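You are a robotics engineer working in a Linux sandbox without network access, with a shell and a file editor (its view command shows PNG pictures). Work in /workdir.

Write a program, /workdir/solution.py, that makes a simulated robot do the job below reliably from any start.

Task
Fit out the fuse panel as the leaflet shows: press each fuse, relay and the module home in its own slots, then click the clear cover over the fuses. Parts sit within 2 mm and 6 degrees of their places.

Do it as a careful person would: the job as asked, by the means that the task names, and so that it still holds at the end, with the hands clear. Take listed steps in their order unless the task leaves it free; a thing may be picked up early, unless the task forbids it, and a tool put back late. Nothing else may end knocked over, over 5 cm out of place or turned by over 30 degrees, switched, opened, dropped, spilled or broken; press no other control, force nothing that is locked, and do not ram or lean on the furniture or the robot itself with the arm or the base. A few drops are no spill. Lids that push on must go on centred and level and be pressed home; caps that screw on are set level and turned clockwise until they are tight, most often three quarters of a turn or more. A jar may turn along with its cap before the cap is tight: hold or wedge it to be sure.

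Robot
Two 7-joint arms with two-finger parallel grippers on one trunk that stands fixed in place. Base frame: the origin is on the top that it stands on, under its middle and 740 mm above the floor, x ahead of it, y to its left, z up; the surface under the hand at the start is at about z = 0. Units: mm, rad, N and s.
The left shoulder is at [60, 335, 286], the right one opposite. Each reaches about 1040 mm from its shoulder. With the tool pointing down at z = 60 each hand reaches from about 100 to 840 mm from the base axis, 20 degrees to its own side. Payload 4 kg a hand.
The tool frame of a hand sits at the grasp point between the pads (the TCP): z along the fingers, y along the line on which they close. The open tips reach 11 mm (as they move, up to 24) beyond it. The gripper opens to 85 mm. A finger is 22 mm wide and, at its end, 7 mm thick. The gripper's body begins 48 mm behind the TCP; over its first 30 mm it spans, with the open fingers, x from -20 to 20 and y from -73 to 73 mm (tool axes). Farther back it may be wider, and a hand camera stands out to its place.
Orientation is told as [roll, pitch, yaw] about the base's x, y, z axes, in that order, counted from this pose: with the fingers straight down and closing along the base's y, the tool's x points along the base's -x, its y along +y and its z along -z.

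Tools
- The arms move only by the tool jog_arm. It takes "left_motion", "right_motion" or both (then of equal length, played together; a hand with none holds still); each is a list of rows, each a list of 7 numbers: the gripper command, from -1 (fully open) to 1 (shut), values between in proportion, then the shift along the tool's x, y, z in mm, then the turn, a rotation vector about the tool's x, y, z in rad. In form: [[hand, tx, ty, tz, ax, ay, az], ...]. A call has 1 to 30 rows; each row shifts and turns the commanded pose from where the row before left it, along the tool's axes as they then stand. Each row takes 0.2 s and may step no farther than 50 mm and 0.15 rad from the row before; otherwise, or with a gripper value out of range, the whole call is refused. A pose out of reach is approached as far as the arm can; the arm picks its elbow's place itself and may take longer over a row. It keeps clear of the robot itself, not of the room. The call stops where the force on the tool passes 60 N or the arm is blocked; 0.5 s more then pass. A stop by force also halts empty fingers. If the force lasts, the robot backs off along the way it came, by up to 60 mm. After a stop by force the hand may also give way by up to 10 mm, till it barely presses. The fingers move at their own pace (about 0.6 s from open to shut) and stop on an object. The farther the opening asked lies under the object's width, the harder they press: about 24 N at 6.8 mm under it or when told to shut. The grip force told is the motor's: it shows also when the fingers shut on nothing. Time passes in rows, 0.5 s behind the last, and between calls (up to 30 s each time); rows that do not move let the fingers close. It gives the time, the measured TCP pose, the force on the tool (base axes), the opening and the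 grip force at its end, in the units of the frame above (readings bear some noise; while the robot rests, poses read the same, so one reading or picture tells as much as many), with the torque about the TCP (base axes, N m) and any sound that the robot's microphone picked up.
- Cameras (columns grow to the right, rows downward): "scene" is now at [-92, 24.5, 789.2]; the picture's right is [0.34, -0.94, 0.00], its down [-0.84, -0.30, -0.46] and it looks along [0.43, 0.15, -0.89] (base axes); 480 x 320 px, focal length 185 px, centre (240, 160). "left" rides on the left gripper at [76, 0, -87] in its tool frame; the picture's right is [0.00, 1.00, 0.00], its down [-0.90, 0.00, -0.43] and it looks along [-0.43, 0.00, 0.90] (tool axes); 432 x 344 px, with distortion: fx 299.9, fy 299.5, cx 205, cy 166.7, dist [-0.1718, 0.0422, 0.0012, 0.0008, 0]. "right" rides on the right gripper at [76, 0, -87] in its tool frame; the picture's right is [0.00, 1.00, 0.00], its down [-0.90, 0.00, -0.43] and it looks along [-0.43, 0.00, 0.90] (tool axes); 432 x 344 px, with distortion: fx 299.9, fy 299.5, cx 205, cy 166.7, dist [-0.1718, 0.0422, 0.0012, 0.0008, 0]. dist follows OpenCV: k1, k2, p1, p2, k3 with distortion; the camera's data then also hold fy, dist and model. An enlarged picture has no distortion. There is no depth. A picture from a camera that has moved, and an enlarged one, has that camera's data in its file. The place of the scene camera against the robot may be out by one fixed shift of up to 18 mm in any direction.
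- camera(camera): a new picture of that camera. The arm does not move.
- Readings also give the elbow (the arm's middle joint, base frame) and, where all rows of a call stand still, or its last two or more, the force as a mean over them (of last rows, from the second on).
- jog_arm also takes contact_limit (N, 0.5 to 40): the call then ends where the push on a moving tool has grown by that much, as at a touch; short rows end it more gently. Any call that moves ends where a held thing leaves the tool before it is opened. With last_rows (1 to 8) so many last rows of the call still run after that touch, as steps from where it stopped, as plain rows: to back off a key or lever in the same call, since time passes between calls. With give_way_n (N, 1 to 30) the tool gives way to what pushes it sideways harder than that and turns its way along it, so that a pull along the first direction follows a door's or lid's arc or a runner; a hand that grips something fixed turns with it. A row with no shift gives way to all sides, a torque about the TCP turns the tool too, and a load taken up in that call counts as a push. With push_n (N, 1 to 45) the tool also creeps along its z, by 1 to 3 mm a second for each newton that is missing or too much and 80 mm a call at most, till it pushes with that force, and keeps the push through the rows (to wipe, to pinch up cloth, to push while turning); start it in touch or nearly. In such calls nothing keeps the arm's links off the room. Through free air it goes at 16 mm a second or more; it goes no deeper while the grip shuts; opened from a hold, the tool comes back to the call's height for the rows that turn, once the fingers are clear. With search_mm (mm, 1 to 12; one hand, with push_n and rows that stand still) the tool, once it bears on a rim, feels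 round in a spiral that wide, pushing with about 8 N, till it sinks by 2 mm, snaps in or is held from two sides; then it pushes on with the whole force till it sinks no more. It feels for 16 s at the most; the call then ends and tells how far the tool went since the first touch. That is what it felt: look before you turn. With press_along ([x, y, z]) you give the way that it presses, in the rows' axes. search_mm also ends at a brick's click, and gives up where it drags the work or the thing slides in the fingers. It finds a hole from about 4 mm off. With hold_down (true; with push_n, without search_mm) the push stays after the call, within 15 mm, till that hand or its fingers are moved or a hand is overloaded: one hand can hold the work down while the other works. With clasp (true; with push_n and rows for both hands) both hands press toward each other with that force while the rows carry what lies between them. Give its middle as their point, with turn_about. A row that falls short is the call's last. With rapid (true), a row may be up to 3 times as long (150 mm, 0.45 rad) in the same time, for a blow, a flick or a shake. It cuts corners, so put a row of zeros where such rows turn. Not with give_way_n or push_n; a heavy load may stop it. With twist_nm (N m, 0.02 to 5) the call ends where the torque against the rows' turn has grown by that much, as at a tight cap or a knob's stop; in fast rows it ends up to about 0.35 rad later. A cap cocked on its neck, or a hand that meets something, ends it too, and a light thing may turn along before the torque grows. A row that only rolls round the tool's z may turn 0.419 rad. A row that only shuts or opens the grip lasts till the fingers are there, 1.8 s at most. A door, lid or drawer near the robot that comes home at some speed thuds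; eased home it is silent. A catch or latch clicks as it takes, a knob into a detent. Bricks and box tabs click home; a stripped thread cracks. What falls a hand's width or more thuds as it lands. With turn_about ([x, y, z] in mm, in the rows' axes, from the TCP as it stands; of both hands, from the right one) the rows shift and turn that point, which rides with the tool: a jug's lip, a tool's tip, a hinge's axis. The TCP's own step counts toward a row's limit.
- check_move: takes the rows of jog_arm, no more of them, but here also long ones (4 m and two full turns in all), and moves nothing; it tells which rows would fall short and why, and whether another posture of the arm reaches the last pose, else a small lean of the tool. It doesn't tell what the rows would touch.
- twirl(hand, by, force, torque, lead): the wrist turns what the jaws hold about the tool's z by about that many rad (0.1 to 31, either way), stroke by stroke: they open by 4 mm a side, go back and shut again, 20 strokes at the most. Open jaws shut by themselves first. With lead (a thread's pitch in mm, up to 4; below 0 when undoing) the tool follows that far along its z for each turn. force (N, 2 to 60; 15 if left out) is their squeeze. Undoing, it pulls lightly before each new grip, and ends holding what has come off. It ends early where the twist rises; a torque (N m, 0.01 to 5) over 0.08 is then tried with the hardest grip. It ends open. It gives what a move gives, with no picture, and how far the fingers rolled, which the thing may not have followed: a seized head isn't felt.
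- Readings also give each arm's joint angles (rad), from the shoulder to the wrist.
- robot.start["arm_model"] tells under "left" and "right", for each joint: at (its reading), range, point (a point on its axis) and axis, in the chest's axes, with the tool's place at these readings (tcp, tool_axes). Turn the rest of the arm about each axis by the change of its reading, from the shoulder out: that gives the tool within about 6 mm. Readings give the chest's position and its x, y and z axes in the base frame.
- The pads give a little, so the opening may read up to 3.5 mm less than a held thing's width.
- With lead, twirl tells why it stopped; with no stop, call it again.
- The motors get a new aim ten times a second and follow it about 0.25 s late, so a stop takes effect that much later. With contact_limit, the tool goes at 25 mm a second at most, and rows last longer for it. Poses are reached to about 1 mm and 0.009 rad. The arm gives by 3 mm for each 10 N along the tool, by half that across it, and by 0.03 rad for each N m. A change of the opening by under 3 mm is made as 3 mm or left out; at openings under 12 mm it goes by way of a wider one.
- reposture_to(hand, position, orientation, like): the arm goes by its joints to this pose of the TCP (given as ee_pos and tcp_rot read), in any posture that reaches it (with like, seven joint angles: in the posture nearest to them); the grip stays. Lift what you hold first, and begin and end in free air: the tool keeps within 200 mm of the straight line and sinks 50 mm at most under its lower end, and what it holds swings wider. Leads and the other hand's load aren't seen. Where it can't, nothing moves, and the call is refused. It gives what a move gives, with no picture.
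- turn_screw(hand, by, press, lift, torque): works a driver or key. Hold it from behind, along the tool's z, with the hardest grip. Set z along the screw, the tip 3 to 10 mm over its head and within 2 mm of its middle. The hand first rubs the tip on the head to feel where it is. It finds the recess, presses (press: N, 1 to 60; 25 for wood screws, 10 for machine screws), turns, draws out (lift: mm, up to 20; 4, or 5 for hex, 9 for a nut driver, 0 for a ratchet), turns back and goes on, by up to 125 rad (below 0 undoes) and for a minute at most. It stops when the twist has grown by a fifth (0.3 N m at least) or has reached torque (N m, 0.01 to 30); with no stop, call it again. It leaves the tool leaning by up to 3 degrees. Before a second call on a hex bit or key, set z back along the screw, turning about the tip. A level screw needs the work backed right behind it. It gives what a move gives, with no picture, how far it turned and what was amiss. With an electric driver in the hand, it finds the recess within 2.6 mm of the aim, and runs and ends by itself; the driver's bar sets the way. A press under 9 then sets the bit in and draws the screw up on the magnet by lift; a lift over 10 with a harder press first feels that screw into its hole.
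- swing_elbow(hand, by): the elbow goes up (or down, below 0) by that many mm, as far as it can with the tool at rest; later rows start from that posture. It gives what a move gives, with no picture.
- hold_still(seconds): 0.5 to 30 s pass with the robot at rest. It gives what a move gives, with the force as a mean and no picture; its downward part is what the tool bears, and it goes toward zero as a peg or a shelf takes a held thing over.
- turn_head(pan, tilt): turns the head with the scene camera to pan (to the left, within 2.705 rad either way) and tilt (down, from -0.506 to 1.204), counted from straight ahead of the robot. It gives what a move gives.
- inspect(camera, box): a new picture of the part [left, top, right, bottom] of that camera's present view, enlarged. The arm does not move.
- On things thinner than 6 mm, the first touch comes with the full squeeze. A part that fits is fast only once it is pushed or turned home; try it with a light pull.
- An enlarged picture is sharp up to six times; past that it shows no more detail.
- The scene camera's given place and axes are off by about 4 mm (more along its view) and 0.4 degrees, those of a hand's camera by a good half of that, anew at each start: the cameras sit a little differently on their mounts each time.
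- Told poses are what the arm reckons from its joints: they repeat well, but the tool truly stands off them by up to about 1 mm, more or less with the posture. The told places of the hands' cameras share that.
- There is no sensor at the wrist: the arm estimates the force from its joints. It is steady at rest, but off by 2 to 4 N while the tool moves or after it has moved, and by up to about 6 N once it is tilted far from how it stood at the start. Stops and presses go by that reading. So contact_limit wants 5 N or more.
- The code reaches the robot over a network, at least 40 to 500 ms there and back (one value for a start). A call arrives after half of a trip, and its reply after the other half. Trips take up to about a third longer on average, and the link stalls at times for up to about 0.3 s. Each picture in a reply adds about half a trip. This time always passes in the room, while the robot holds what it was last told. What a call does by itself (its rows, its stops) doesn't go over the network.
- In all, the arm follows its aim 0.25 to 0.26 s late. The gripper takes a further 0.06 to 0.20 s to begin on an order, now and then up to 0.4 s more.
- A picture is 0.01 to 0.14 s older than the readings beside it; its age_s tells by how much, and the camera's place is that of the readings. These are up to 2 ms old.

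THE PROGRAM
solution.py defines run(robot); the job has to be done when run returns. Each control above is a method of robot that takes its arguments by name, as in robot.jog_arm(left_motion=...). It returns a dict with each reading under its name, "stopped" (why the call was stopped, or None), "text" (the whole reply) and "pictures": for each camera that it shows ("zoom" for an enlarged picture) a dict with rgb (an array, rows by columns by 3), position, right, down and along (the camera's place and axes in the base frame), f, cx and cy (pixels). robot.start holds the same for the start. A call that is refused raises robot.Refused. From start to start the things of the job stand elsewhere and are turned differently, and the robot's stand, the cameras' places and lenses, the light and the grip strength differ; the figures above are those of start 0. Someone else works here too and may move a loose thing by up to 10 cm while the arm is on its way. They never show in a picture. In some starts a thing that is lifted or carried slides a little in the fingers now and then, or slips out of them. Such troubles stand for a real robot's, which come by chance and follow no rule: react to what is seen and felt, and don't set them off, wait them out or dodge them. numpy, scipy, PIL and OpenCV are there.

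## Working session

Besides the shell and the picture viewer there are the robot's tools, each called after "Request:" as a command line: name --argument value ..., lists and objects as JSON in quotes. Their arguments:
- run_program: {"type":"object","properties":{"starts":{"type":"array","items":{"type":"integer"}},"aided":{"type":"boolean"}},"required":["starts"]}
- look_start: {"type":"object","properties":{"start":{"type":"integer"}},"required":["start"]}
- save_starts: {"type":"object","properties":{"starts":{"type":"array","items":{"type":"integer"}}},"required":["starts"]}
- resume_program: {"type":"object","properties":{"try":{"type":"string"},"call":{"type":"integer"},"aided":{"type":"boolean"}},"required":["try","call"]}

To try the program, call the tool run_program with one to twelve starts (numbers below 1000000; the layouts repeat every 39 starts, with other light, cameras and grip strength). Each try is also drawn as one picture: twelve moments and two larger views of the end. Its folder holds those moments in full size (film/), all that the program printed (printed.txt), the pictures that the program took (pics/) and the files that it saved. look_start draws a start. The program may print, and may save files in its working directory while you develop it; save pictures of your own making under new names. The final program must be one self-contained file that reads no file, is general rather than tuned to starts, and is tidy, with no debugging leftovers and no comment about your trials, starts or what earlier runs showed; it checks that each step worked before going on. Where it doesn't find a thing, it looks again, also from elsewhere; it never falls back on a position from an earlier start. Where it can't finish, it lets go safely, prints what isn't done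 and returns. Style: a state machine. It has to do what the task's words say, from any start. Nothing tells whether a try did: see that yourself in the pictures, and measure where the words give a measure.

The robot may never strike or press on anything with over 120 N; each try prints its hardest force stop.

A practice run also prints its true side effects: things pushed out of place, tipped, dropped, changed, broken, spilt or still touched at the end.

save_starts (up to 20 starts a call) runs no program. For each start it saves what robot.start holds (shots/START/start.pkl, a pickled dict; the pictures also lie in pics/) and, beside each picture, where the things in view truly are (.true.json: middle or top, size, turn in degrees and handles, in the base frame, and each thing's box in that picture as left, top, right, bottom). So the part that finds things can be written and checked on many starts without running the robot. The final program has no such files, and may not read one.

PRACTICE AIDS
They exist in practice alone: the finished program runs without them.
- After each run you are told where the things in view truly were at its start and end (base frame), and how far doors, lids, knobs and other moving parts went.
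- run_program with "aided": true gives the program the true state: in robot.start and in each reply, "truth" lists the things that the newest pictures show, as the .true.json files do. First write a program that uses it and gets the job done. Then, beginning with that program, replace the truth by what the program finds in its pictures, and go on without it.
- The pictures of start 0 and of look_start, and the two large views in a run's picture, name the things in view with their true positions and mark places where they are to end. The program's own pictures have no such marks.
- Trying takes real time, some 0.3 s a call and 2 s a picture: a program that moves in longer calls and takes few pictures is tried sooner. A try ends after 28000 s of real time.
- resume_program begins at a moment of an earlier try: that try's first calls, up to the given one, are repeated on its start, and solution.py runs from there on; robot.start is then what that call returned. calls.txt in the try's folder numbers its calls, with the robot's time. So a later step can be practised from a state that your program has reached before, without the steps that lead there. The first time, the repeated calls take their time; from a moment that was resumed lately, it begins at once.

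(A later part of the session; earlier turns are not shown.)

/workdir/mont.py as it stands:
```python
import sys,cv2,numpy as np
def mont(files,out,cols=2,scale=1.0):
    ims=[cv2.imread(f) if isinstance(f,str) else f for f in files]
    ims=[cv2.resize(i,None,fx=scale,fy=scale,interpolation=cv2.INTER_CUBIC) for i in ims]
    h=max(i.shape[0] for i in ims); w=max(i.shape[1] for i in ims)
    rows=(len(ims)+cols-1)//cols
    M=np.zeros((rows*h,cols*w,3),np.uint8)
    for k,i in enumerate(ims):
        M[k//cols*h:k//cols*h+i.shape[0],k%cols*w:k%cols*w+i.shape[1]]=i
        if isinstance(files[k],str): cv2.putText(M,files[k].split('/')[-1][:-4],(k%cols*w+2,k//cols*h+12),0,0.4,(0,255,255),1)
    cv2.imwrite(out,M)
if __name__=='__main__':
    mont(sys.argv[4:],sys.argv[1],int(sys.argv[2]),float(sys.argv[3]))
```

Request:
run_program --starts '[587,591,594,596,598,600,604,607,610,612,614,617]'

```text
start 587: the program ran to its end; ended at 1318 s after 795 calls; force stops 0; side effects: none; picture: runs/080_start587/film.png
truly, at the start (base frame, mm): green fuse middle [369.0, 376.0, 2.0], turned -158.0 degrees; yellow fuse middle [357.0, 438.0, 2.0], turned 82.0 degrees; blue fuse middle [455.0, 449.0, 2.0], turned 116.0 degrees; black relay middle [279.0, 25.0, 14.0], turned 12.0 degrees; blue relay middle [396.0, 300.0, 14.0], turned -153.0 degrees; black relay middle [208.0, 0.0, 14.0], turned -164.0 degrees; flasher relay middle [142.0, 123.0, 15.0], turned 160.0 degrees; ignition module middle [451.0, 167.0, 12.0], turned 99.0 degrees; ignition holder middle [377.0, 148.0, 7.0], turned -90.0 degrees; input shaft middle [442.0, -125.0, 59.0], turned -90.0 degrees; red banded input gear middle [312.0, -52.0, 10.0], turned -90.0 degrees; relay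 holder middle [264.0, 138.0, 7.0], turned -90.0 degrees; fuse holder middle [268.0, 533.0, 7.0], turned -90.0 degrees; yellow banded input gear middle [357.0, -117.0, 10.0], turned -90.0 degrees; output shaft middle [442.0, -179.0, 59.0], turned -90.0 degrees; blue banded input gear middle [267.0, -122.0, 10.0], turned -90.0 degrees
truly, at the end (base frame, mm): green fuse middle [260.0, 356.0, 32.0], turned 90.0 degrees; yellow fuse middle [234.0, 410.0, 32.0], turned 90.0 degrees; blue fuse middle [234.0, 383.0, 32.0], turned 90.0 degrees; black relay middle [307.0, 410.0, 30.0], turned -90.0 degrees; blue relay middle [307.0, 364.0, 30.0], turned -90.0 degrees; black relay middle [307.0, 318.0, 30.0], turned -90.0 degrees; flasher relay middle [307.0, 268.0, 34.0], turned -90.0 degrees; ignition module middle [249.0, 282.0, 39.0], turned -90.0 degrees; fuse cover middle [245.0, 383.0, 40.0], turned -90.0 degrees; fuse holder middle [268.0, 533.0, 7.0], turned -90.0 degrees; yellow banded output gear middle [272.0, -612.0, 10.0], turned -90.0 degrees; blue banded output gear middle [267.0, -507.0, 10.0], turned -90.0 degrees; white banded output gear middle [372.0, -517.0, 10.0], turned -90.0 degrees; bearing plate middle [462.0, -536.0, 6.0], turned -90.0 degrees
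The fuse panel is fitted out.

start 591: the program ran to its end; ended at 1109 s after 766 calls; force stops 0; side effects: none; picture: runs/080_start591/film.png
truly, at the start (base frame, mm): red fuse middle [244.0, 668.0, 2.0], turned 35.0 degrees; orange fuse middle [406.0, 345.0, 2.0], turned -131.0 degrees; green fuse middle [96.0, 591.0, 2.0], turned -52.0 degrees; yellow fuse middle [356.0, 530.0, 2.0], turned 107.0 degrees; blue fuse middle [148.0, 440.0, 2.0], turned 34.0 degrees; purple fuse middle [74.0, 450.0, 2.0], turned -1.0 degrees; black relay middle [446.0, 149.0, 14.0], turned 54.0 degrees; blue relay middle [177.0, 89.0, 14.0], turned 81.0 degrees; black relay middle [376.0, 63.0, 14.0], turned 150.0 degrees; flasher relay middle [462.0, 256.0, 15.0], turned 103.0 degrees; ignition module middle [405.0, 249.0, 12.0], turned -75.0 degrees; fuse cover middle [388.0, 450.0, 18.0], turned 99.0 degrees; input shaft middle [442.0, -125.0, 59.0], turned -90.0 degrees; red banded input gear middle [312.0, -52.0, 10.0], turned -90.0 degrees; ignition holder middle [377.0, 148.0, 7.0], turned -90.0 degrees; output shaft middle [442.0, -179.0, 59.0], turned -90.0 degrees
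truly, at the end (base frame, mm): red fuse middle [260.0, 410.0, 32.0], turned 90.0 degrees; green fuse middle [260.0, 356.0, 32.0], turned 90.0 degrees; yellow fuse middle [234.0, 410.0, 32.0], turned 90.0 degrees; blue fuse middle [234.0, 383.0, 32.0], turned 90.0 degrees; purple fuse middle [234.0, 356.0, 32.0], turned 90.0 degrees; black relay middle [307.0, 318.0, 30.0], turned -91.0 degrees; blue relay middle [307.0, 364.0, 30.0], turned -90.0 degrees; black relay middle [307.0, 410.0, 30.0], turned -90.0 degrees; flasher relay middle [307.0, 268.0, 34.0], turned -90.0 degrees; ignition module middle [249.0, 282.0, 39.0], turned -90.0 degrees; fuse cover middle [245.0, 383.0, 40.0], turned 90.0 degrees; fuse holder middle [268.0, 533.0, 7.0], turned -90.0 degrees; yellow banded output gear middle [272.0, -612.0, 10.0], turned -90.0 degrees; blue banded output gear middle [267.0, -507.0, 10.0], turned -90.0 degrees; white banded output gear middle [372.0, -517.0, 10.0], turned -90.0 degrees; bearing plate middle [462.0, -536.0, 6.0], turned -90.0 degrees
blue relay (BEAM): the right hand did not get where it was sent (stopped in row 24 (right hand): the held thing left the tool; the commanded pose is now the measured one)
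The fuse panel is fitted out.

start 594: the program ran to its end; ended at 1313 s after 805 calls; force stops 0; side effects: none; picture: runs/080_start594/film.png
truly, at the start (base frame, mm): red fuse middle [413.0, 63.0, 2.0], turned -169.0 degrees; green fuse middle [351.0, 440.0, 2.0], turned -110.0 degrees; yellow fuse middle [383.0, 25.0, 2.0], turned -144.0 degrees; blue fuse middle [463.0, 160.0, 2.0], turned -109.0 degrees; purple fuse middle [468.0, 306.0, 2.0], turned 87.0 degrees; black relay middle [133.0, -35.0, 14.0], turned -95.0 degrees; blue relay middle [399.0, 142.0, 14.0], turned 114.0 degrees; black relay middle [467.0, -79.0, 14.0], turned 41.0 degrees; flasher relay middle [460.0, -164.0, 15.0], turned 179.0 degrees; ignition module middle [220.0, -207.0, 12.0], turned -64.0 degrees; fuse cover middle [402.0, 227.0, 18.0], turned -5.0 degrees; input shaft middle [442.0, -325.0, 59.0], turned -90.0 degrees; ignition holder middle [377.0, -52.0, 7.0], turned -90.0 degrees; red banded input gear middle [312.0, -252.0, 10.0], turned -90.0 degrees; output shaft middle [442.0, -379.0, 59.0], turned -90.0 degrees; yellow banded input gear middle [357.0, -317.0, 10.0], turned -90.0 degrees
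truly, at the end (base frame, mm): red fuse middle [260.0, 210.0, 32.0], turned 90.0 degrees; green fuse middle [260.0, 156.0, 32.0], turned -90.0 degrees; yellow fuse middle [234.0, 210.0, 32.0], turned 90.0 degrees; blue fuse middle [234.0, 183.0, 32.0], turned 90.0 degrees; purple fuse middle [234.0, 156.0, 32.0], turned 90.0 degrees; black relay middle [307.0, 118.0, 30.0], turned -89.0 degrees; blue relay middle [307.0, 164.0, 30.0], turned -90.0 degrees; black relay middle [307.0, 210.0, 30.0], turned -90.0 degrees; flasher relay middle [307.0, 68.0, 34.0], turned -90.0 degrees; ignition module middle [249.0, 82.0, 39.0], turned -90.0 degrees; fuse cover middle [245.0, 183.0, 40.0], turned -90.0 degrees; output shaft middle [442.0, -379.0, 59.0], turned -90.0 degrees; blue banded output gear middle [267.0, -707.0, 10.0], turned -90.0 degrees; large knurled nut middle [432.0, -467.0, 8.0], turned 180.0 degrees; white banded output gear middle [372.0, -717.0, 10.0], turned -90.0 degrees; ball bearing middle [272.0, -397.0, 5.0], turned -90.0 degrees
green fuse (MAIN 30): the left hand did not get where it was sent (stopped in row 10 (left hand): the held thing left the tool; the commanded pose is now the measured one)
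green fuse (MAIN 30): the right hand did not get where it was sent (stopped in row 17 (right hand): the held thing left the tool; the commanded pose is now the measured one)
fuse cover: the left hand did not get where it was sent (stopped in row 16 (left hand): the held thing left the tool; the commanded pose is now the measured one)
The fuse panel is fitted out.

start 596: the program ran to its end; ended at 1437 s after 1003 calls; force stops 0; side effects: none; picture: runs/080_start596/film.png
truly, at the start (base frame, mm): red fuse middle [385.0, 216.0, 2.0], turned -157.0 degrees; orange fuse middle [309.0, 618.0, 2.0], turned 140.0 degrees; green fuse middle [398.0, 435.0, 2.0], turned 149.0 degrees; purple fuse middle [433.0, 568.0, 2.0], turned 103.0 degrees; black relay middle [460.0, 139.0, 14.0], turned 105.0 degrees; blue relay middle [462.0, 208.0, 14.0], turned -53.0 degrees; black relay middle [434.0, 272.0, 14.0], turned -3.0 degrees; flasher relay middle [444.0, 400.0, 15.0], turned 108.0 degrees; ignition module middle [375.0, 354.0, 12.0], turned -98.0 degrees; input shaft middle [442.0, -125.0, 59.0], turned -90.0 degrees; red banded input gear middle [312.0, -52.0, 10.0], turned -90.0 degrees; ignition holder middle [377.0, 148.0, 7.0], turned -90.0 degrees; output shaft middle [442.0, -179.0, 59.0], turned -90.0 degrees; yellow banded input gear middle [357.0, -117.0, 10.0], turned -90.0 degrees; relay holder middle [264.0, 138.0, 7.0], turned -90.0 degrees; shaft block middle [442.0, -152.0, 12.0], turned -90.0 degrees
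truly, at the end (base frame, mm): red fuse middle [260.0, 410.0, 32.0], turned 90.0 degrees; orange fuse middle [260.0, 383.0, 32.0], turned 90.0 degrees; green fuse middle [260.0, 356.0, 32.0], turned 90.0 degrees; purple fuse middle [234.0, 356.0, 32.0], turned 90.0 degrees; black relay middle [307.0, 410.0, 30.0], turned -90.0 degrees; blue relay middle [307.0, 364.0, 30.0], turned -90.0 degrees; black relay middle [307.0, 318.0, 30.0], turned -90.0 degrees; flasher relay middle [307.0, 268.0, 34.0], turned -89.0 degrees; ignition module middle [249.0, 282.0, 39.0], turned -90.0 degrees; fuse cover middle [245.0, 383.0, 40.0], turned -90.0 degrees; fuse holder middle [268.0, 533.0, 7.0], turned -90.0 degrees; yellow banded output gear middle [272.0, -612.0, 10.0], turned -90.0 degrees; blue banded output gear middle [267.0, -507.0, 10.0], turned -90.0 degrees; white banded output gear middle [372.0, -517.0, 10.0], turned -90.0 degrees; bearing plate middle [462.0, -536.0, 6.0], turned -90.0 degrees; fuse panel leaflet middle [615.0, 446.0, 133.0], turned -84.0 degrees
flasher relay: the part can't be made out in the fingers
flasher relay: the part is no longer there
The fuse panel is fitted out.

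start 598: the program ran to its end; ended at 1065 s after 735 calls; force stops 0; side effects: none; picture: runs/080_start598/film.png
truly, at the start (base frame, mm): orange fuse middle [363.0, 455.0, 2.0], turned 128.0 degrees; yellow fuse middle [436.0, 463.0, 2.0], turned -156.0 degrees; blue fuse middle [436.0, 519.0, 2.0], turned -136.0 degrees; black relay middle [171.0, 125.0, 14.0], turned -162.0 degrees; blue relay middle [430.0, 245.0, 14.0], turned 174.0 degrees; black relay middle [345.0, 24.0, 14.0], turned -152.0 degrees; flasher relay middle [366.0, 219.0, 15.0], turned -57.0 degrees; ignition module middle [44.0, 174.0, 12.0], turned 111.0 degrees; fuse cover middle [442.0, 393.0, 18.0], turned -91.0 degrees; fuse panel leaflet middle [607.0, 420.0, 133.0], turned -96.0 degrees; input shaft middle [442.0, -125.0, 59.0], turned -90.0 degrees; fuse holder middle [268.0, 533.0, 7.0], turned -90.0 degrees; red banded input gear middle [312.0, -52.0, 10.0], turned -90.0 degrees; output shaft middle [442.0, -179.0, 59.0], turned -90.0 degrees; ignition holder middle [377.0, 148.0, 7.0], turned -90.0 degrees; yellow banded input gear middle [357.0, -117.0, 10.0], turned -90.0 degrees
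truly, at the end (base frame, mm): orange fuse middle [260.0, 383.0, 32.0], turned 90.0 degrees; yellow fuse middle [234.0, 410.0, 32.0], turned 90.0 degrees; blue fuse middle [234.0, 383.0, 32.0], turned 90.0 degrees; black relay middle [307.0, 318.0, 30.0], turned -91.0 degrees; blue relay middle [307.0, 364.0, 30.0], turned -90.0 degrees; black relay middle [307.0, 410.0, 30.0], turned -90.0 degrees; flasher relay middle [307.0, 268.0, 34.0], turned -90.0 degrees; ignition module middle [249.0, 282.0, 39.0], turned -90.0 degrees; fuse cover middle [245.0, 383.0, 40.0], turned -90.0 degrees; fuse holder middle [268.0, 533.0, 7.0], turned -90.0 degrees; yellow banded output gear middle [272.0, -612.0, 10.0], turned -90.0 degrees; blue banded output gear middle [267.0, -507.0, 10.0], turned -90.0 degrees; white banded output gear middle [372.0, -517.0, 10.0], turned -90.0 degrees; bearing plate middle [462.0, -536.0, 6.0], turned -90.0 degrees; fuse panel leaflet middle [607.0, 420.0, 133.0], turned -96.0 degrees
The fuse panel is fitted out.

start 600: the program ran to its end; ended at 1141 s after 800 calls; force stops 0; side effects: none; picture: runs/080_start600/film.png
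truly, at the start (base frame, mm): purple fuse middle [362.0, 392.0, 2.0], turned 87.0 degrees; black relay middle [368.0, -141.0, 14.0], turned 24.0 degrees; blue relay middle [473.0, 0.0, 14.0], turned 162.0 degrees; black relay middle [79.0, -75.0, 14.0], turned -92.0 degrees; flasher relay middle [474.0, -80.0, 15.0], turned -39.0 degrees; ignition module middle [456.0, 122.0, 12.0], turned -114.0 degrees; fuse cover middle [424.0, 257.0, 18.0], turned 178.0 degrees; ignition holder middle [377.0, -52.0, 7.0], turned -90.0 degrees; relay holder middle [264.0, -62.0, 7.0], turned -90.0 degrees; input shaft middle [442.0, -325.0, 59.0], turned -90.0 degrees; fuse panel leaflet middle [634.0, 195.0, 133.0], turned -89.0 degrees; red banded input gear middle [312.0, -252.0, 10.0], turned -90.0 degrees; yellow banded input gear middle [357.0, -317.0, 10.0], turned -90.0 degrees; output shaft middle [442.0, -379.0, 59.0], turned -90.0 degrees; fuse holder middle [268.0, 333.0, 7.0], turned -90.0 degrees; shaft block middle [442.0, -352.0, 12.0], turned -90.0 degrees
truly, at the end (base frame, mm): red fuse middle [260.0, 210.0, 32.0], turned 90.0 degrees; purple fuse middle [234.0, 156.0, 32.0], turned 90.0 degrees; black relay middle [307.0, 210.0, 30.0], turned -90.0 degrees; blue relay middle [307.0, 164.0, 30.0], turned -90.0 degrees; black relay middle [307.0, 118.0, 30.0], turned -91.0 degrees; flasher relay middle [307.0, 68.0, 34.0], turned -90.0 degrees; ignition module middle [249.0, 82.0, 39.0], turned -90.0 degrees; fuse cover middle [245.0, 183.0, 40.0], turned -90.0 degrees; output shaft middle [442.0, -379.0, 59.0], turned -90.0 degrees; blue banded output gear middle [267.0, -707.0, 10.0], turned -90.0 degrees; large knurled nut middle [432.0, -467.0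, 8.0], turned 180.0 degrees; white banded output gear middle [372.0, -717.0, 10.0], turned -90.0 degrees; ball bearing middle [347.0, -397.0, 5.0], turned -90.0 degrees; ball bearing middle [272.0, -397.0, 5.0], turned -90.0 degrees; input shaft middle [442.0, -325.0, 59.0], turned -90.0 degrees; gearbox leaflet middle [630.0, -542.0, 133.0], turned -90.0 degrees
red fuse (LAMP 10): the part is no longer there
The fuse panel is fitted out.

start 604: the program ran to its end; ended at 1360 s after 828 calls; force stops 0; side effects: none; picture: runs/080_start604/film.png
truly, at the start (base frame, mm): orange fuse middle [387.0, 252.0, 2.0], turned 45.0 degrees; green fuse middle [374.0, 150.0, 2.0], turned -173.0 degrees; yellow fuse middle [282.0, 409.0, 2.0], turned 93.0 degrees; blue fuse middle [455.0, 57.0, 2.0], turned -4.0 degrees; black relay middle [401.0, 96.0, 14.0], turned -167.0 degrees; blue relay middle [109.0, 52.0, 14.0], turned 64.0 degrees; black relay middle [427.0, 155.0, 14.0], turned 22.0 degrees; flasher relay middle [453.0, -22.0, 15.0], turned 114.0 degrees; ignition module middle [418.0, -153.0, 12.0], turned 47.0 degrees; fuse cover middle [447.0, 342.0, 18.0], turned 81.0 degrees; ignition holder middle [377.0, -52.0, 7.0], turned -90.0 degrees; fuse panel leaflet middle [597.0, 148.0, 133.0], turned -90.0 degrees; relay holder middle [264.0, -62.0, 7.0], turned -90.0 degrees; fuse holder middle [268.0, 333.0, 7.0], turned -90.0 degrees; red banded input gear middle [312.0, -252.0, 10.0], turned -90.0 degrees; input shaft middle [442.0, -325.0, 59.0], turned -90.0 degrees
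truly, at the end (base frame, mm): red fuse middle [260.0, 210.0, 32.0], turned 90.0 degrees; orange fuse middle [260.0, 183.0, 32.0], turned 90.0 degrees; green fuse middle [260.0, 156.0, 32.0], turned 90.0 degrees; yellow fuse middle [234.0, 210.0, 32.0], turned 90.0 degrees; blue fuse middle [234.0, 183.0, 32.0], turned 90.0 degrees; black relay middle [307.0, 118.0, 30.0], turned -89.0 degrees; blue relay middle [307.0, 164.0, 30.0], turned -90.0 degrees; black relay middle [307.0, 210.0, 30.0], turned -89.0 degrees; flasher relay middle [307.0, 68.0, 34.0], turned -90.0 degrees; ignition module middle [249.0, 82.0, 39.0], turned -90.0 degrees; fuse cover middle [245.0, 183.0, 40.0], turned -90.0 degrees; output shaft middle [442.0, -379.0, 59.0], turned -90.0 degrees; blue banded output gear middle [267.0, -707.0, 10.0], turned -90.0 degrees; large knurled nut middle [432.0, -467.0, 8.0], turned 180.0 degrees; white banded output gear middle [372.0, -717.0, 10.0], turned -90.0 degrees; ball bearing middle [347.0, -397.0, 5.0], turned -90.0 degrees
red fuse (LAMP 10): the left hand did not get where it was sent (stopped in row 16 (left hand): the held thing left the tool; the commanded pose is now the measured one)
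purple fuse (TAIL 3): too little of the part stands out of the fingers
The fuse panel is fitted out.

start 607: the program ran to its end; ended at 1179 s after 818 calls; force stops 0; side effects: none; picture: runs/080_start607/film.png
truly, at the start (base frame, mm): red fuse middle [467.0, 541.0, 2.0], turned 172.0 degrees; orange fuse middle [382.0, 430.0, 2.0], turned 74.0 degrees; green fuse middle [391.0, 494.0, 2.0], turned -63.0 degrees; yellow fuse middle [421.0, 420.0, 2.0], turned 74.0 degrees; black relay middle [173.0, 20.0, 14.0], turned 116.0 degrees; blue relay middle [455.0, 163.0, 14.0], turned 61.0 degrees; black relay middle [457.0, 68.0, 14.0], turned 17.0 degrees; flasher relay middle [382.0, 41.0, 15.0], turned 3.0 degrees; ignition module middle [157.0, 154.0, 12.0], turned 107.0 degrees; fuse cover middle [410.0, 279.0, 18.0], turned -28.0 degrees; fuse panel leaflet middle [598.0, 313.0, 133.0], turned -89.0 degrees; fuse holder middle [268.0, 533.0, 7.0], turned -90.0 degrees; input shaft middle [442.0, -125.0, 59.0], turned -90.0 degrees; ignition holder middle [377.0, 148.0, 7.0], turned -90.0 degrees; red banded input gear middle [312.0, -52.0, 10.0], turned -90.0 degrees; relay holder middle [264.0, 138.0, 7.0], turned -90.0 degrees
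truly, at the end (base frame, mm): red fuse middle [260.0, 410.0, 32.0], turned 90.0 degrees; orange fuse middle [260.0, 383.0, 32.0], turned 90.0 degrees; green fuse middle [260.0, 356.0, 32.0], turned 90.0 degrees; yellow fuse middle [234.0, 410.0, 32.0], turned 90.0 degrees; black relay middle [307.0, 410.0, 30.0], turned -90.0 degrees; blue relay middle [307.0, 364.0, 30.0], turned -89.0 degrees; black relay middle [307.0, 318.0, 30.0], turned -90.0 degrees; flasher relay middle [307.0, 268.0, 34.0], turned -90.0 degrees; ignition module middle [249.0, 282.0, 39.0], turned -90.0 degrees; fuse cover middle [245.0, 383.0, 40.0], turned 90.0 degrees; fuse holder middle [268.0, 533.0, 7.0], turned -90.0 degrees; yellow banded output gear middle [272.0, -612.0, 10.0], turned -90.0 degrees; blue banded output gear middle [267.0, -507.0, 10.0], turned -90.0 degrees; white banded output gear middle [372.0, -517.0, 10.0], turned -90.0 degrees; bearing plate middle [462.0, -536.0, 6.0], turned -90.0 degrees
green fuse (MAIN 30): the part is no longer there
green fuse (MAIN 30): the left hand did not get where it was sent (stopped in row 28 (left hand): the held thing left the tool; the commanded pose is now the measured one)
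blue fuse (IGN 15): the left hand did not get where it was sent (stopped in row 8 (left hand): the held thing left the tool; the commanded pose is now the measured one)
The fuse panel is fitted out.

start 610: the program ran to its end; ended at 1333 s after 983 calls; force stops 0; side effects: none; picture: runs/080_start610/film.png
truly, at the start (base frame, mm): red fuse middle [409.0, 216.0, 2.0], turned 85.0 degrees; yellow fuse middle [242.0, 258.0, 4.0], turned 36.0 degrees; blue fuse middle [365.0, 397.0, 2.0], turned 149.0 degrees; purple fuse middle [422.0, 165.0, 2.0], turned -123.0 degrees; black relay middle [131.0, -92.0, 14.0], turned 166.0 degrees; blue relay middle [457.0, -99.0, 14.0], turned -39.0 degrees; black relay middle [90.0, 117.0, 14.0], turned 49.0 degrees; flasher relay middle [368.0, -169.0, 15.0], turned -178.0 degrees; ignition module middle [299.0, -166.0, 12.0], turned 113.0 degrees; fuse cover middle [414.0, 67.0, 18.0], turned -125.0 degrees; fuse panel leaflet middle [607.0, 74.0, 133.0], turned -93.0 degrees; ignition holder middle [377.0, -52.0, 7.0], turned -90.0 degrees; relay holder middle [264.0, -62.0, 7.0], turned -90.0 degrees; input shaft middle [442.0, -325.0, 59.0], turned -90.0 degrees; red banded input gear middle [312.0, -252.0, 10.0], turned -90.0 degrees; fuse holder middle [268.0, 333.0, 7.0], turned -90.0 degrees
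truly, at the end (base frame, mm): red fuse middle [260.0, 210.0, 32.0], turned -90.0 degrees; yellow fuse middle [234.0, 209.0, 32.0], turned 90.0 degrees; blue fuse middle [234.0, 183.0, 32.0], turned 90.0 degrees; purple fuse middle [234.0, 156.0, 32.0], turned 90.0 degrees; black relay middle [307.0, 210.0, 30.0], turned -90.0 degrees; blue relay middle [307.0, 164.0, 30.0], turned -90.0 degrees; black relay middle [307.0, 118.0, 30.0], turned -90.0 degrees; flasher relay middle [307.0, 68.0, 34.0], turned -91.0 degrees; ignition module middle [249.0, 82.0, 39.0], turned -90.0 degrees; fuse cover middle [245.0, 183.0, 40.0], turned 90.0 degrees; output shaft middle [442.0, -379.0, 59.0], turned -90.0 degrees; blue banded output gear middle [267.0, -707.0, 10.0], turned -90.0 degrees; large knurled nut middle [432.0, -467.0, 8.0], turned 180.0 degrees; white banded output gear middle [372.0, -717.0, 10.0], turned -90.0 degrees; ball bearing middle [347.0, -397.0, 5.0], turned -90.0 degrees; ball bearing middle [272.0, -397.0, 5.0], turned -90.0 degrees
red fuse (LAMP 10): the left hand did not get where it was sent (stopped in row 19 (left hand): the held thing left the tool; the commanded pose is now the measured one)
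blue fuse (IGN 15): the left hand did not get where it was sent (stopped in row 13 (left hand): the held thing left the tool; the commanded pose is now the measured one)
blue fuse (IGN 15): too little of the part stands out of the fingers
purple fuse (TAIL 3): the right hand did not get where it was sent (stopped in row 7 (right hand): the held thing left the tool; the commanded pose is now the measured one)
black relay (START): the part is no longer there
ignition module: the right hand did not get where it was sent (stopped in row 17 (right hand): the held thing left the tool; the commanded pose is now the measured one)
The fuse panel is fitted out.

start 612: the program ran to its end; ended at 1068 s after 745 calls; force stops 0; side effects: none; picture: runs/080_start612/film.png
truly, at the start (base frame, mm): orange fuse middle [359.0, 411.0, 2.0], turned -21.0 degrees; blue fuse middle [406.0, 461.0, 2.0], turned -102.0 degrees; purple fuse middle [505.0, 228.0, 2.0], turned -55.0 degrees; black relay middle [248.0, -75.0, 14.0], turned -109.0 degrees; blue relay middle [390.0, 217.0, 14.0], turned 74.0 degrees; black relay middle [455.0, 23.0, 14.0], turned 31.0 degrees; flasher relay middle [75.0, 143.0, 15.0], turned 55.0 degrees; ignition module middle [448.0, 155.0, 12.0], turned 81.0 degrees; fuse cover middle [415.0, 309.0, 18.0], turned 124.0 degrees; ignition holder middle [377.0, 48.0, 7.0], turned -90.0 degrees; relay holder middle [264.0, 38.0, 7.0], turned -90.0 degrees; fuse holder middle [268.0, 433.0, 7.0], turned -90.0 degrees; red banded input gear middle [312.0, -152.0, 10.0], turned -90.0 degrees; input shaft middle [442.0, -225.0, 59.0], turned -90.0 degrees; fuse panel leaflet middle [624.0, 218.0, 133.0], turned -91.0 degrees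; yellow banded input gear middle [357.0, -217.0, 10.0], turned -90.0 degrees
truly, at the end (base frame, mm): red fuse middle [260.0, 310.0, 32.0], turned -90.0 degrees; orange fuse middle [260.0, 283.0, 32.0], turned 90.0 degrees; yellow fuse middle [234.0, 310.0, 32.0], turned 90.0 degrees; blue fuse middle [234.0, 283.0, 32.0], turned 90.0 degrees; purple fuse middle [234.0, 256.0, 32.0], turned 90.0 degrees; black relay middle [307.0, 310.0, 30.0], turned -89.0 degrees; blue relay middle [307.0, 264.0, 30.0], turned -90.0 degrees; black relay middle [307.0, 218.0, 30.0], turned -90.0 degrees; flasher relay middle [307.0, 168.0, 34.0], turned -90.0 degrees; ignition module middle [249.0, 182.0, 39.0], turned -90.0 degrees; fuse cover middle [245.0, 283.0, 40.0], turned 90.0 degrees; blue banded output gear middle [267.0, -607.0, 10.0], turned -90.0 degrees; white banded output gear middle [372.0, -617.0, 10.0], turned -90.0 degrees; fuse holder middle [268.0, 433.0, 7.0], turned -90.0 degrees; yellow banded output gear middle [272.0, -712.0, 10.0], turned -90.0 degrees; bearing plate middle [462.0, -636.0, 6.0], turned -90.0 degrees
purple fuse (TAIL 3): the fingers did not shut on the part
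The fuse panel is fitted out.

start 614: the program ran to its end; ended at 1659 s after 1152 calls; force stops 0; side effects: none; picture: runs/080_start614/film.png
truly, at the start (base frame, mm): red fuse middle [253.0, 318.0, 5.0], turned 115.0 degrees; orange fuse middle [428.0, 679.0, 2.0], turned -152.0 degrees; green fuse middle [370.0, 700.0, 2.0], turned -13.0 degrees; yellow fuse middle [386.0, 532.0, 2.0], turned 19.0 degrees; blue fuse middle [407.0, 746.0, 2.0], turned -140.0 degrees; purple fuse middle [391.0, 397.0, 2.0], turned -144.0 degrees; black relay middle [158.0, 203.0, 14.0], turned -75.0 degrees; blue relay middle [394.0, 354.0, 14.0], turned 105.0 degrees; black relay middle [310.0, 318.0, 17.0], turned -90.0 degrees; flasher relay middle [150.0, 536.0, 15.0], turned -78.0 degrees; ignition module middle [464.0, 465.0, 12.0], turned 91.0 degrees; fuse cover middle [128.0, 648.0, 18.0], turned -97.0 degrees; input shaft middle [442.0, -25.0, 59.0], turned -90.0 degrees; output shaft middle [442.0, -79.0, 59.0], turned -90.0 degrees; yellow banded input gear middle [357.0, -17.0, 10.0], turned -90.0 degrees; shaft block middle [442.0, -52.0, 12.0], turned -90.0 degrees
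truly, at the end (base frame, mm): red fuse middle [260.0, 510.0, 32.0], turned -90.0 degrees; orange fuse middle [260.0, 483.0, 32.0], turned -90.0 degrees; green fuse middle [260.0, 456.0, 32.0], turned 90.0 degrees; yellow fuse middle [234.0, 510.0, 32.0], turned -90.0 degrees; blue fuse middle [234.0, 483.0, 32.0], turned -90.0 degrees; purple fuse middle [234.0, 456.0, 32.0], turned 90.0 degrees; black relay middle [307.0, 510.0, 30.0], turned -91.0 degrees; blue relay middle [307.0, 464.0, 30.0], turned -90.0 degrees; black relay middle [307.0, 418.0, 30.0], turned -90.0 degrees; flasher relay middle [307.0, 368.0, 34.0], turned -90.0 degrees; ignition module middle [249.0, 382.0, 39.0], turned -90.0 degrees; fuse cover middle [245.0, 483.0, 40.0], turned 90.0 degrees; yellow banded output gear middle [272.0, -512.0, 10.0], turned -90.0 degrees; fuse holder middle [268.0, 633.0, 7.0], turned -90.0 degrees; blue banded output gear middle [267.0, -407.0, 10.0], turned -90.0 degrees; white banded output gear middle [372.0, -417.0, 10.0], turned -90.0 degrees
blue fuse (IGN 15): the left hand did not get where it was sent (stopped in row 26 (left hand): the held thing left the tool; the commanded pose is now the measured one)
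flasher relay: the right hand did not get where it was sent (None)
The fuse panel is fitted out.

start 617: the program ran to its end; ended at 1614 s after 1074 calls; force stops 0; side effects: none; picture: runs/080_start617/film.png
truly, at the start (base frame, mm): orange fuse middle [354.0, 575.0, 2.0], turned 62.0 degrees; green fuse middle [393.0, 612.0, 2.0], turned 163.0 degrees; blue fuse middle [451.0, 632.0, 2.0], turned -117.0 degrees; purple fuse middle [464.0, 563.0, 2.0], turned 34.0 degrees; black relay middle [442.0, 185.0, 14.0], turned 3.0 degrees; blue relay middle [132.0, 128.0, 14.0], turned -12.0 degrees; black relay middle [409.0, 346.0, 14.0], turned -31.0 degrees; ignition module middle [416.0, 427.0, 12.0], turned -107.0 degrees; fuse cover middle [194.0, 756.0, 18.0], turned 115.0 degrees; input shaft middle [442.0, -25.0, 59.0], turned -90.0 degrees; red banded input gear middle [312.0, 48.0, 10.0], turned -90.0 degrees; output shaft middle [442.0, -79.0, 59.0], turned -90.0 degrees; yellow banded input gear middle [357.0, -17.0, 10.0], turned -90.0 degrees; shaft block middle [442.0, -52.0, 12.0], turned -90.0 degrees; blue banded input gear middle [267.0, -22.0, 10.0], turned -90.0 degrees; ball bearing middle [347.0, -97.0, 5.0], turned -90.0 degrees
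truly, at the end (base frame, mm): orange fuse middle [260.0, 483.0, 32.0], turned -90.0 degrees; green fuse middle [260.0, 456.0, 32.0], turned 90.0 degrees; blue fuse middle [234.0, 483.0, 32.0], turned -90.0 degrees; purple fuse middle [234.0, 456.0, 32.0], turned 90.0 degrees; black relay middle [307.0, 510.0, 30.0], turned -89.0 degrees; blue relay middle [307.0, 464.0, 30.0], turned -90.0 degrees; black relay middle [307.0, 418.0, 30.0], turned -90.0 degrees; flasher relay middle [307.0, 368.0, 34.0], turned -90.0 degrees; ignition module middle [249.0, 382.0, 39.0], turned -90.0 degrees; fuse cover middle [245.0, 483.0, 40.0], turned 90.0 degrees; yellow banded output gear middle [272.0, -512.0, 10.0], turned -90.0 degrees; fuse holder middle [268.0, 633.0, 7.0], turned -90.0 degrees; white banded output gear middle [372.0, -417.0, 10.0], turned -90.0 degrees; blue banded output gear middle [267.0, -407.0, 10.0], turned -90.0 degrees; bearing plate middle [462.0, -436.0, 6.0], turned -90.0 degrees; fuse panel leaflet middle [610.0, 483.0, 133.0], turned -92.0 degrees
red fuse (LAMP 10): the left hand did not get where it was sent (stopped in row 13 (left hand): the held thing left the tool; the commanded pose is now the measured one)
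fuse cover: the left hand did not get where it was sent (stopped in row 8 (left hand): the held thing left the tool; the commanded pose is now the measured one)
The fuse panel is fitted out.
```

```bash
cd /workdir && md5sum solution.py sol_v4.py && cat endview.py && python endview.py 080 3 && ls -la v/a.png
```

```text
865d8a5663744ec42c81896ad77fdb6f  solution.py
865d8a5663744ec42c81896ad77fdb6f  sol_v4.py
import sys,glob,re
from mont import mont
import cv2
run=sys.argv[1]; back=int(sys.argv[2]) if len(sys.argv)>2 else 3
ims=[]
for d in sorted(glob.glob(f'runs/{run}_start*'),key=lambda d:int(d.split('start')[1])):
    ps=sorted(glob.glob(d+'/pics/*_zoom.png'),key=lambda p:int(re.findall(r'/(\d+)_',p)[-1]))
    i=cv2.imread(ps[-back]); cv2.putText(i,d.split('_')[1],(4,20),0,0.7,(0,255,255),2); ims.append(i)
mont(ims,'v/a.png',4,0.85)
-rw-r--r-- 1 agent agent 1929238 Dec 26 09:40 v/a.png
```

View /workdir/v/a.png

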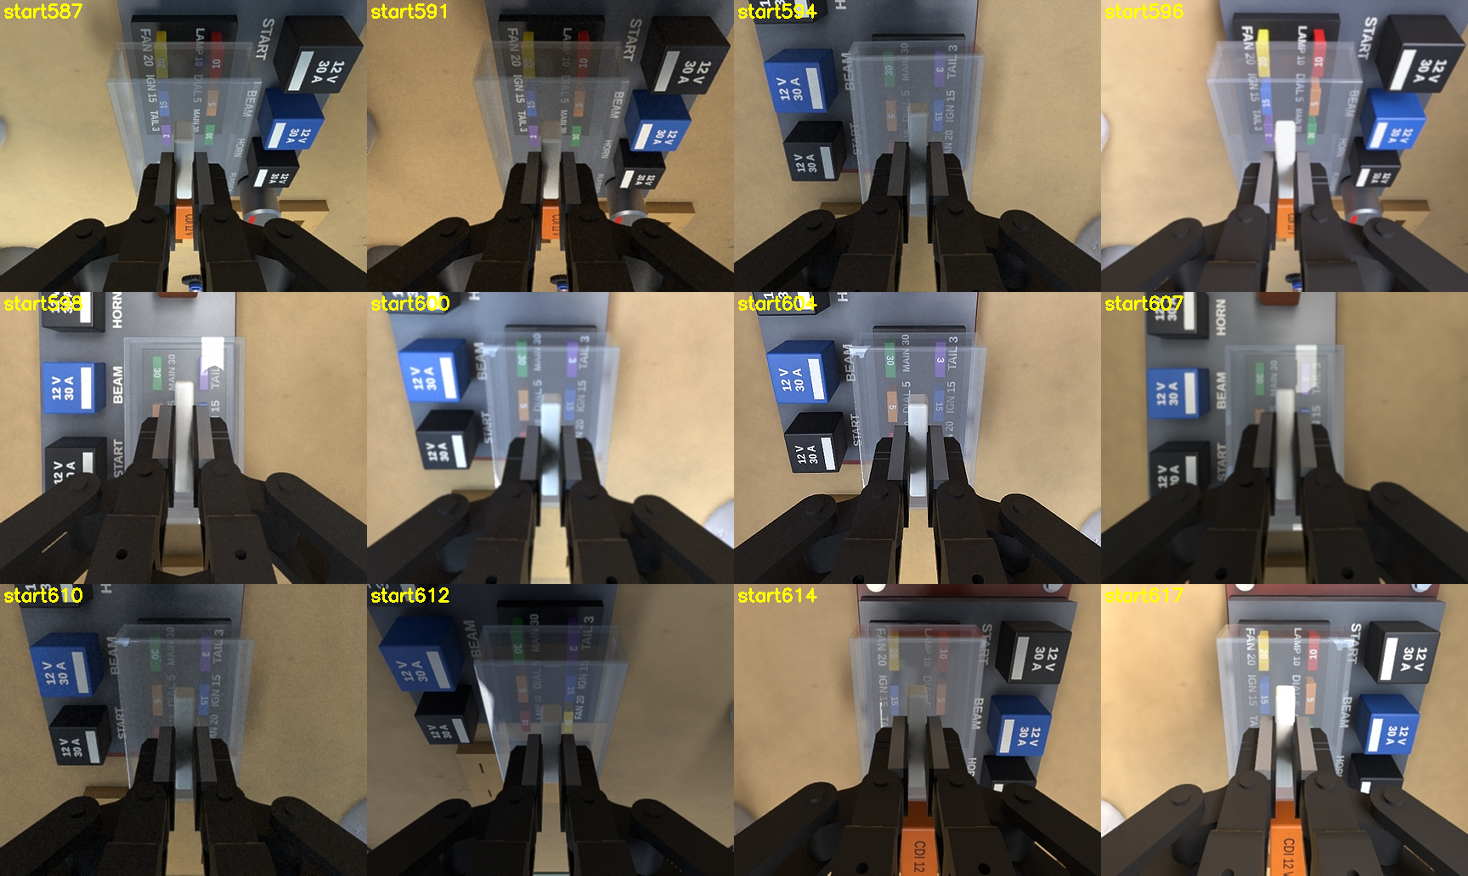

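```bash
cd /workdir && python endview.py 080 1 && cp v/a.png v/a1.png && python endview.py 080 2 && cp v/a.png v/a2.png && ls runs/080_start587 runs/080_start587/film && ls runs/080_start587/pics | tail -12
```

```text
runs/080_start587:
calls.txt
film
film.png
pics
printed.txt
solution.py

runs/080_start587/film:
00_0s.png
01_38s.png
02_76s.png
03_126s.png
04_208s.png
05_326s.png
06_450s.png
07_629s.png
08_774s.png
09_956s.png
10_1120s.png
11_1318s.png
831_zoom.json
831_zoom.png
837_zoom.json
837_zoom.png
838_zoom.json
838_zoom.png
840_zoom.json
840_zoom.png
841_zoom.json
841_zoom.png
843_zoom.json
843_zoom.png
```

View /workdir/v/a1.png

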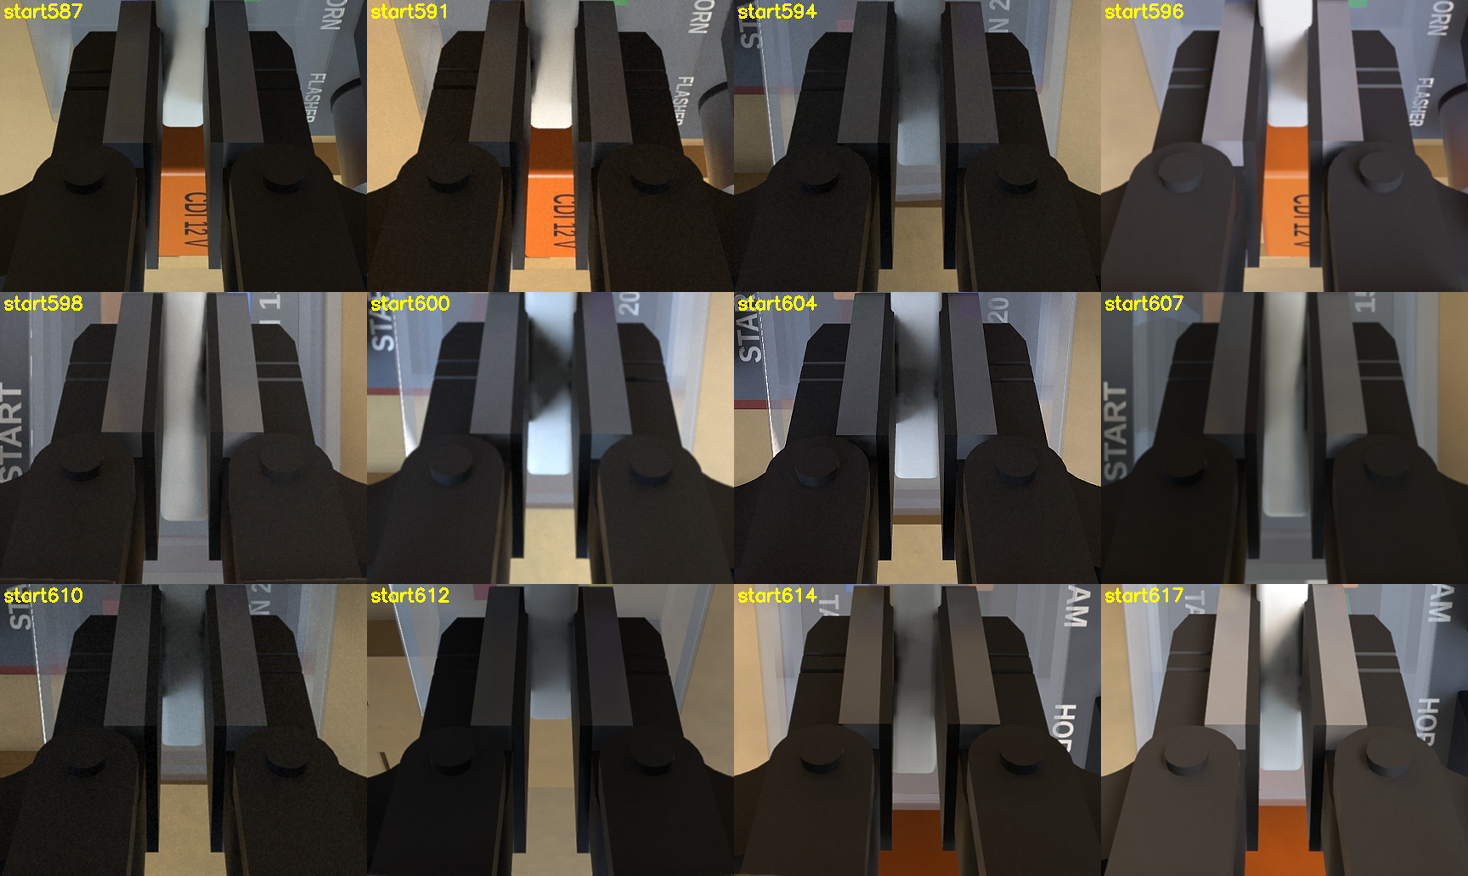

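View /workdir/v/a2.png

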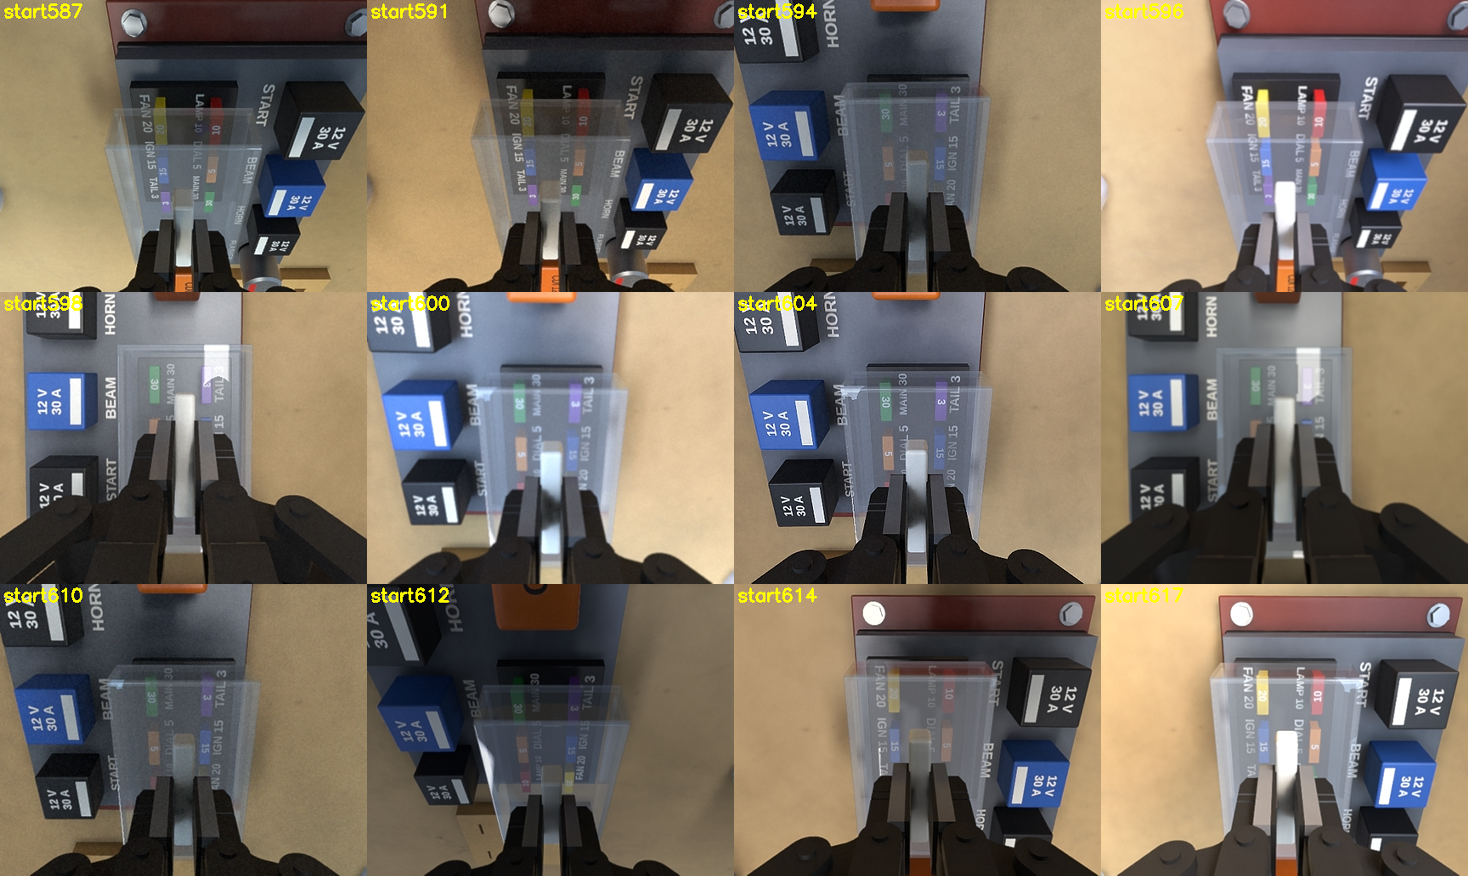

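```bash
cd /workdir && cat runs/080_start598/printed.txt | tail -30; tail -70 runs/080_start598/calls.txt | cut -c1-150; cat runs/080_start598/pics/$(ls runs/080_start598/pics | grep json | tail -1)
```

```text
The fuse panel is fitted out.
666 961.6 s jog_arm
667 962.7 s jog_arm
668 962.8 s inspect
669 962.9 s inspect
670 965.7 s jog_arm
671 965.9 s check_move
672 968.9 s jog_arm
673 969.4 s check_move
674 973.5 s jog_arm
675 973.6 s inspect
676 973.7 s inspect
677 976.3 s jog_arm
678 976.4 s inspect
679 976.5 s inspect
680 978.9 s jog_arm
681 979.0 s inspect
682 981.8 s jog_arm
683 982.6 s jog_arm
684 984.0 s jog_arm
685 985.6 s jog_arm
686 986.4 s jog_arm
687 987.5 s jog_arm
688 989.9 s jog_arm
689 992.2 s jog_arm
690 993.0 s jog_arm
691 993.9 s jog_arm
692 994.5 s check_move
693 1001.2 s jog_arm
694 1002.0 s jog_arm
695 1002.1 s check_move
696 1006.9 s jog_arm
697 1008.5 s jog_arm
698 1008.5 s inspect
699 1009.8 s jog_arm
700 1010.6 s jog_arm
701 1012.4 s jog_arm
702 1013.7 s jog_arm
703 1014.9 s jog_arm
704 1016.6 s jog_arm
705 1016.8 s check_move
706 1020.4 s jog_arm
707 1020.8 s check_move
708 1026.7 s jog_arm
709 1027.7 s jog_arm
710 1027.8 s inspect
711 1027.8 s inspect
712 1030.2 s jog_arm
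713 1030.5 s check_move
714 1037.0 s jog_arm
715 1037.4 s check_move
716 1041.3 s jog_arm
717 1041.4 s inspect
718 1041.5 s inspect
719 1044.4 s jog_arm
720 1044.5 s inspect
721 1044.6 s inspect
722 1047.3 s jog_arm
723 1047.4 s inspect
724 1050.0 s jog_arm
725 1050.8 s jog_arm
726 1052.0 s jog_arm
727 1053.7 s jog_arm
728 1054.5 s jog_arm
729 1055.8 s jog_arm
730 1057.7 s jog_arm
731 1059.3 s jog_arm
732 1060.1 s jog_arm
733 1060.8 s jog_arm
734 1061.0 s check_move
735 1065.0 s jog_arm
{"position": [244.3, 352.0, 203.8], "right": [-1.0, 0.0019, -0.0011], "down": [0.0019, 0.999, 0.0451], "along": [0.0012, 0.0451, -0.999], "f": 968.4, "cx": 224.9, "cy": -85.2, "age_s": 0.03}
```

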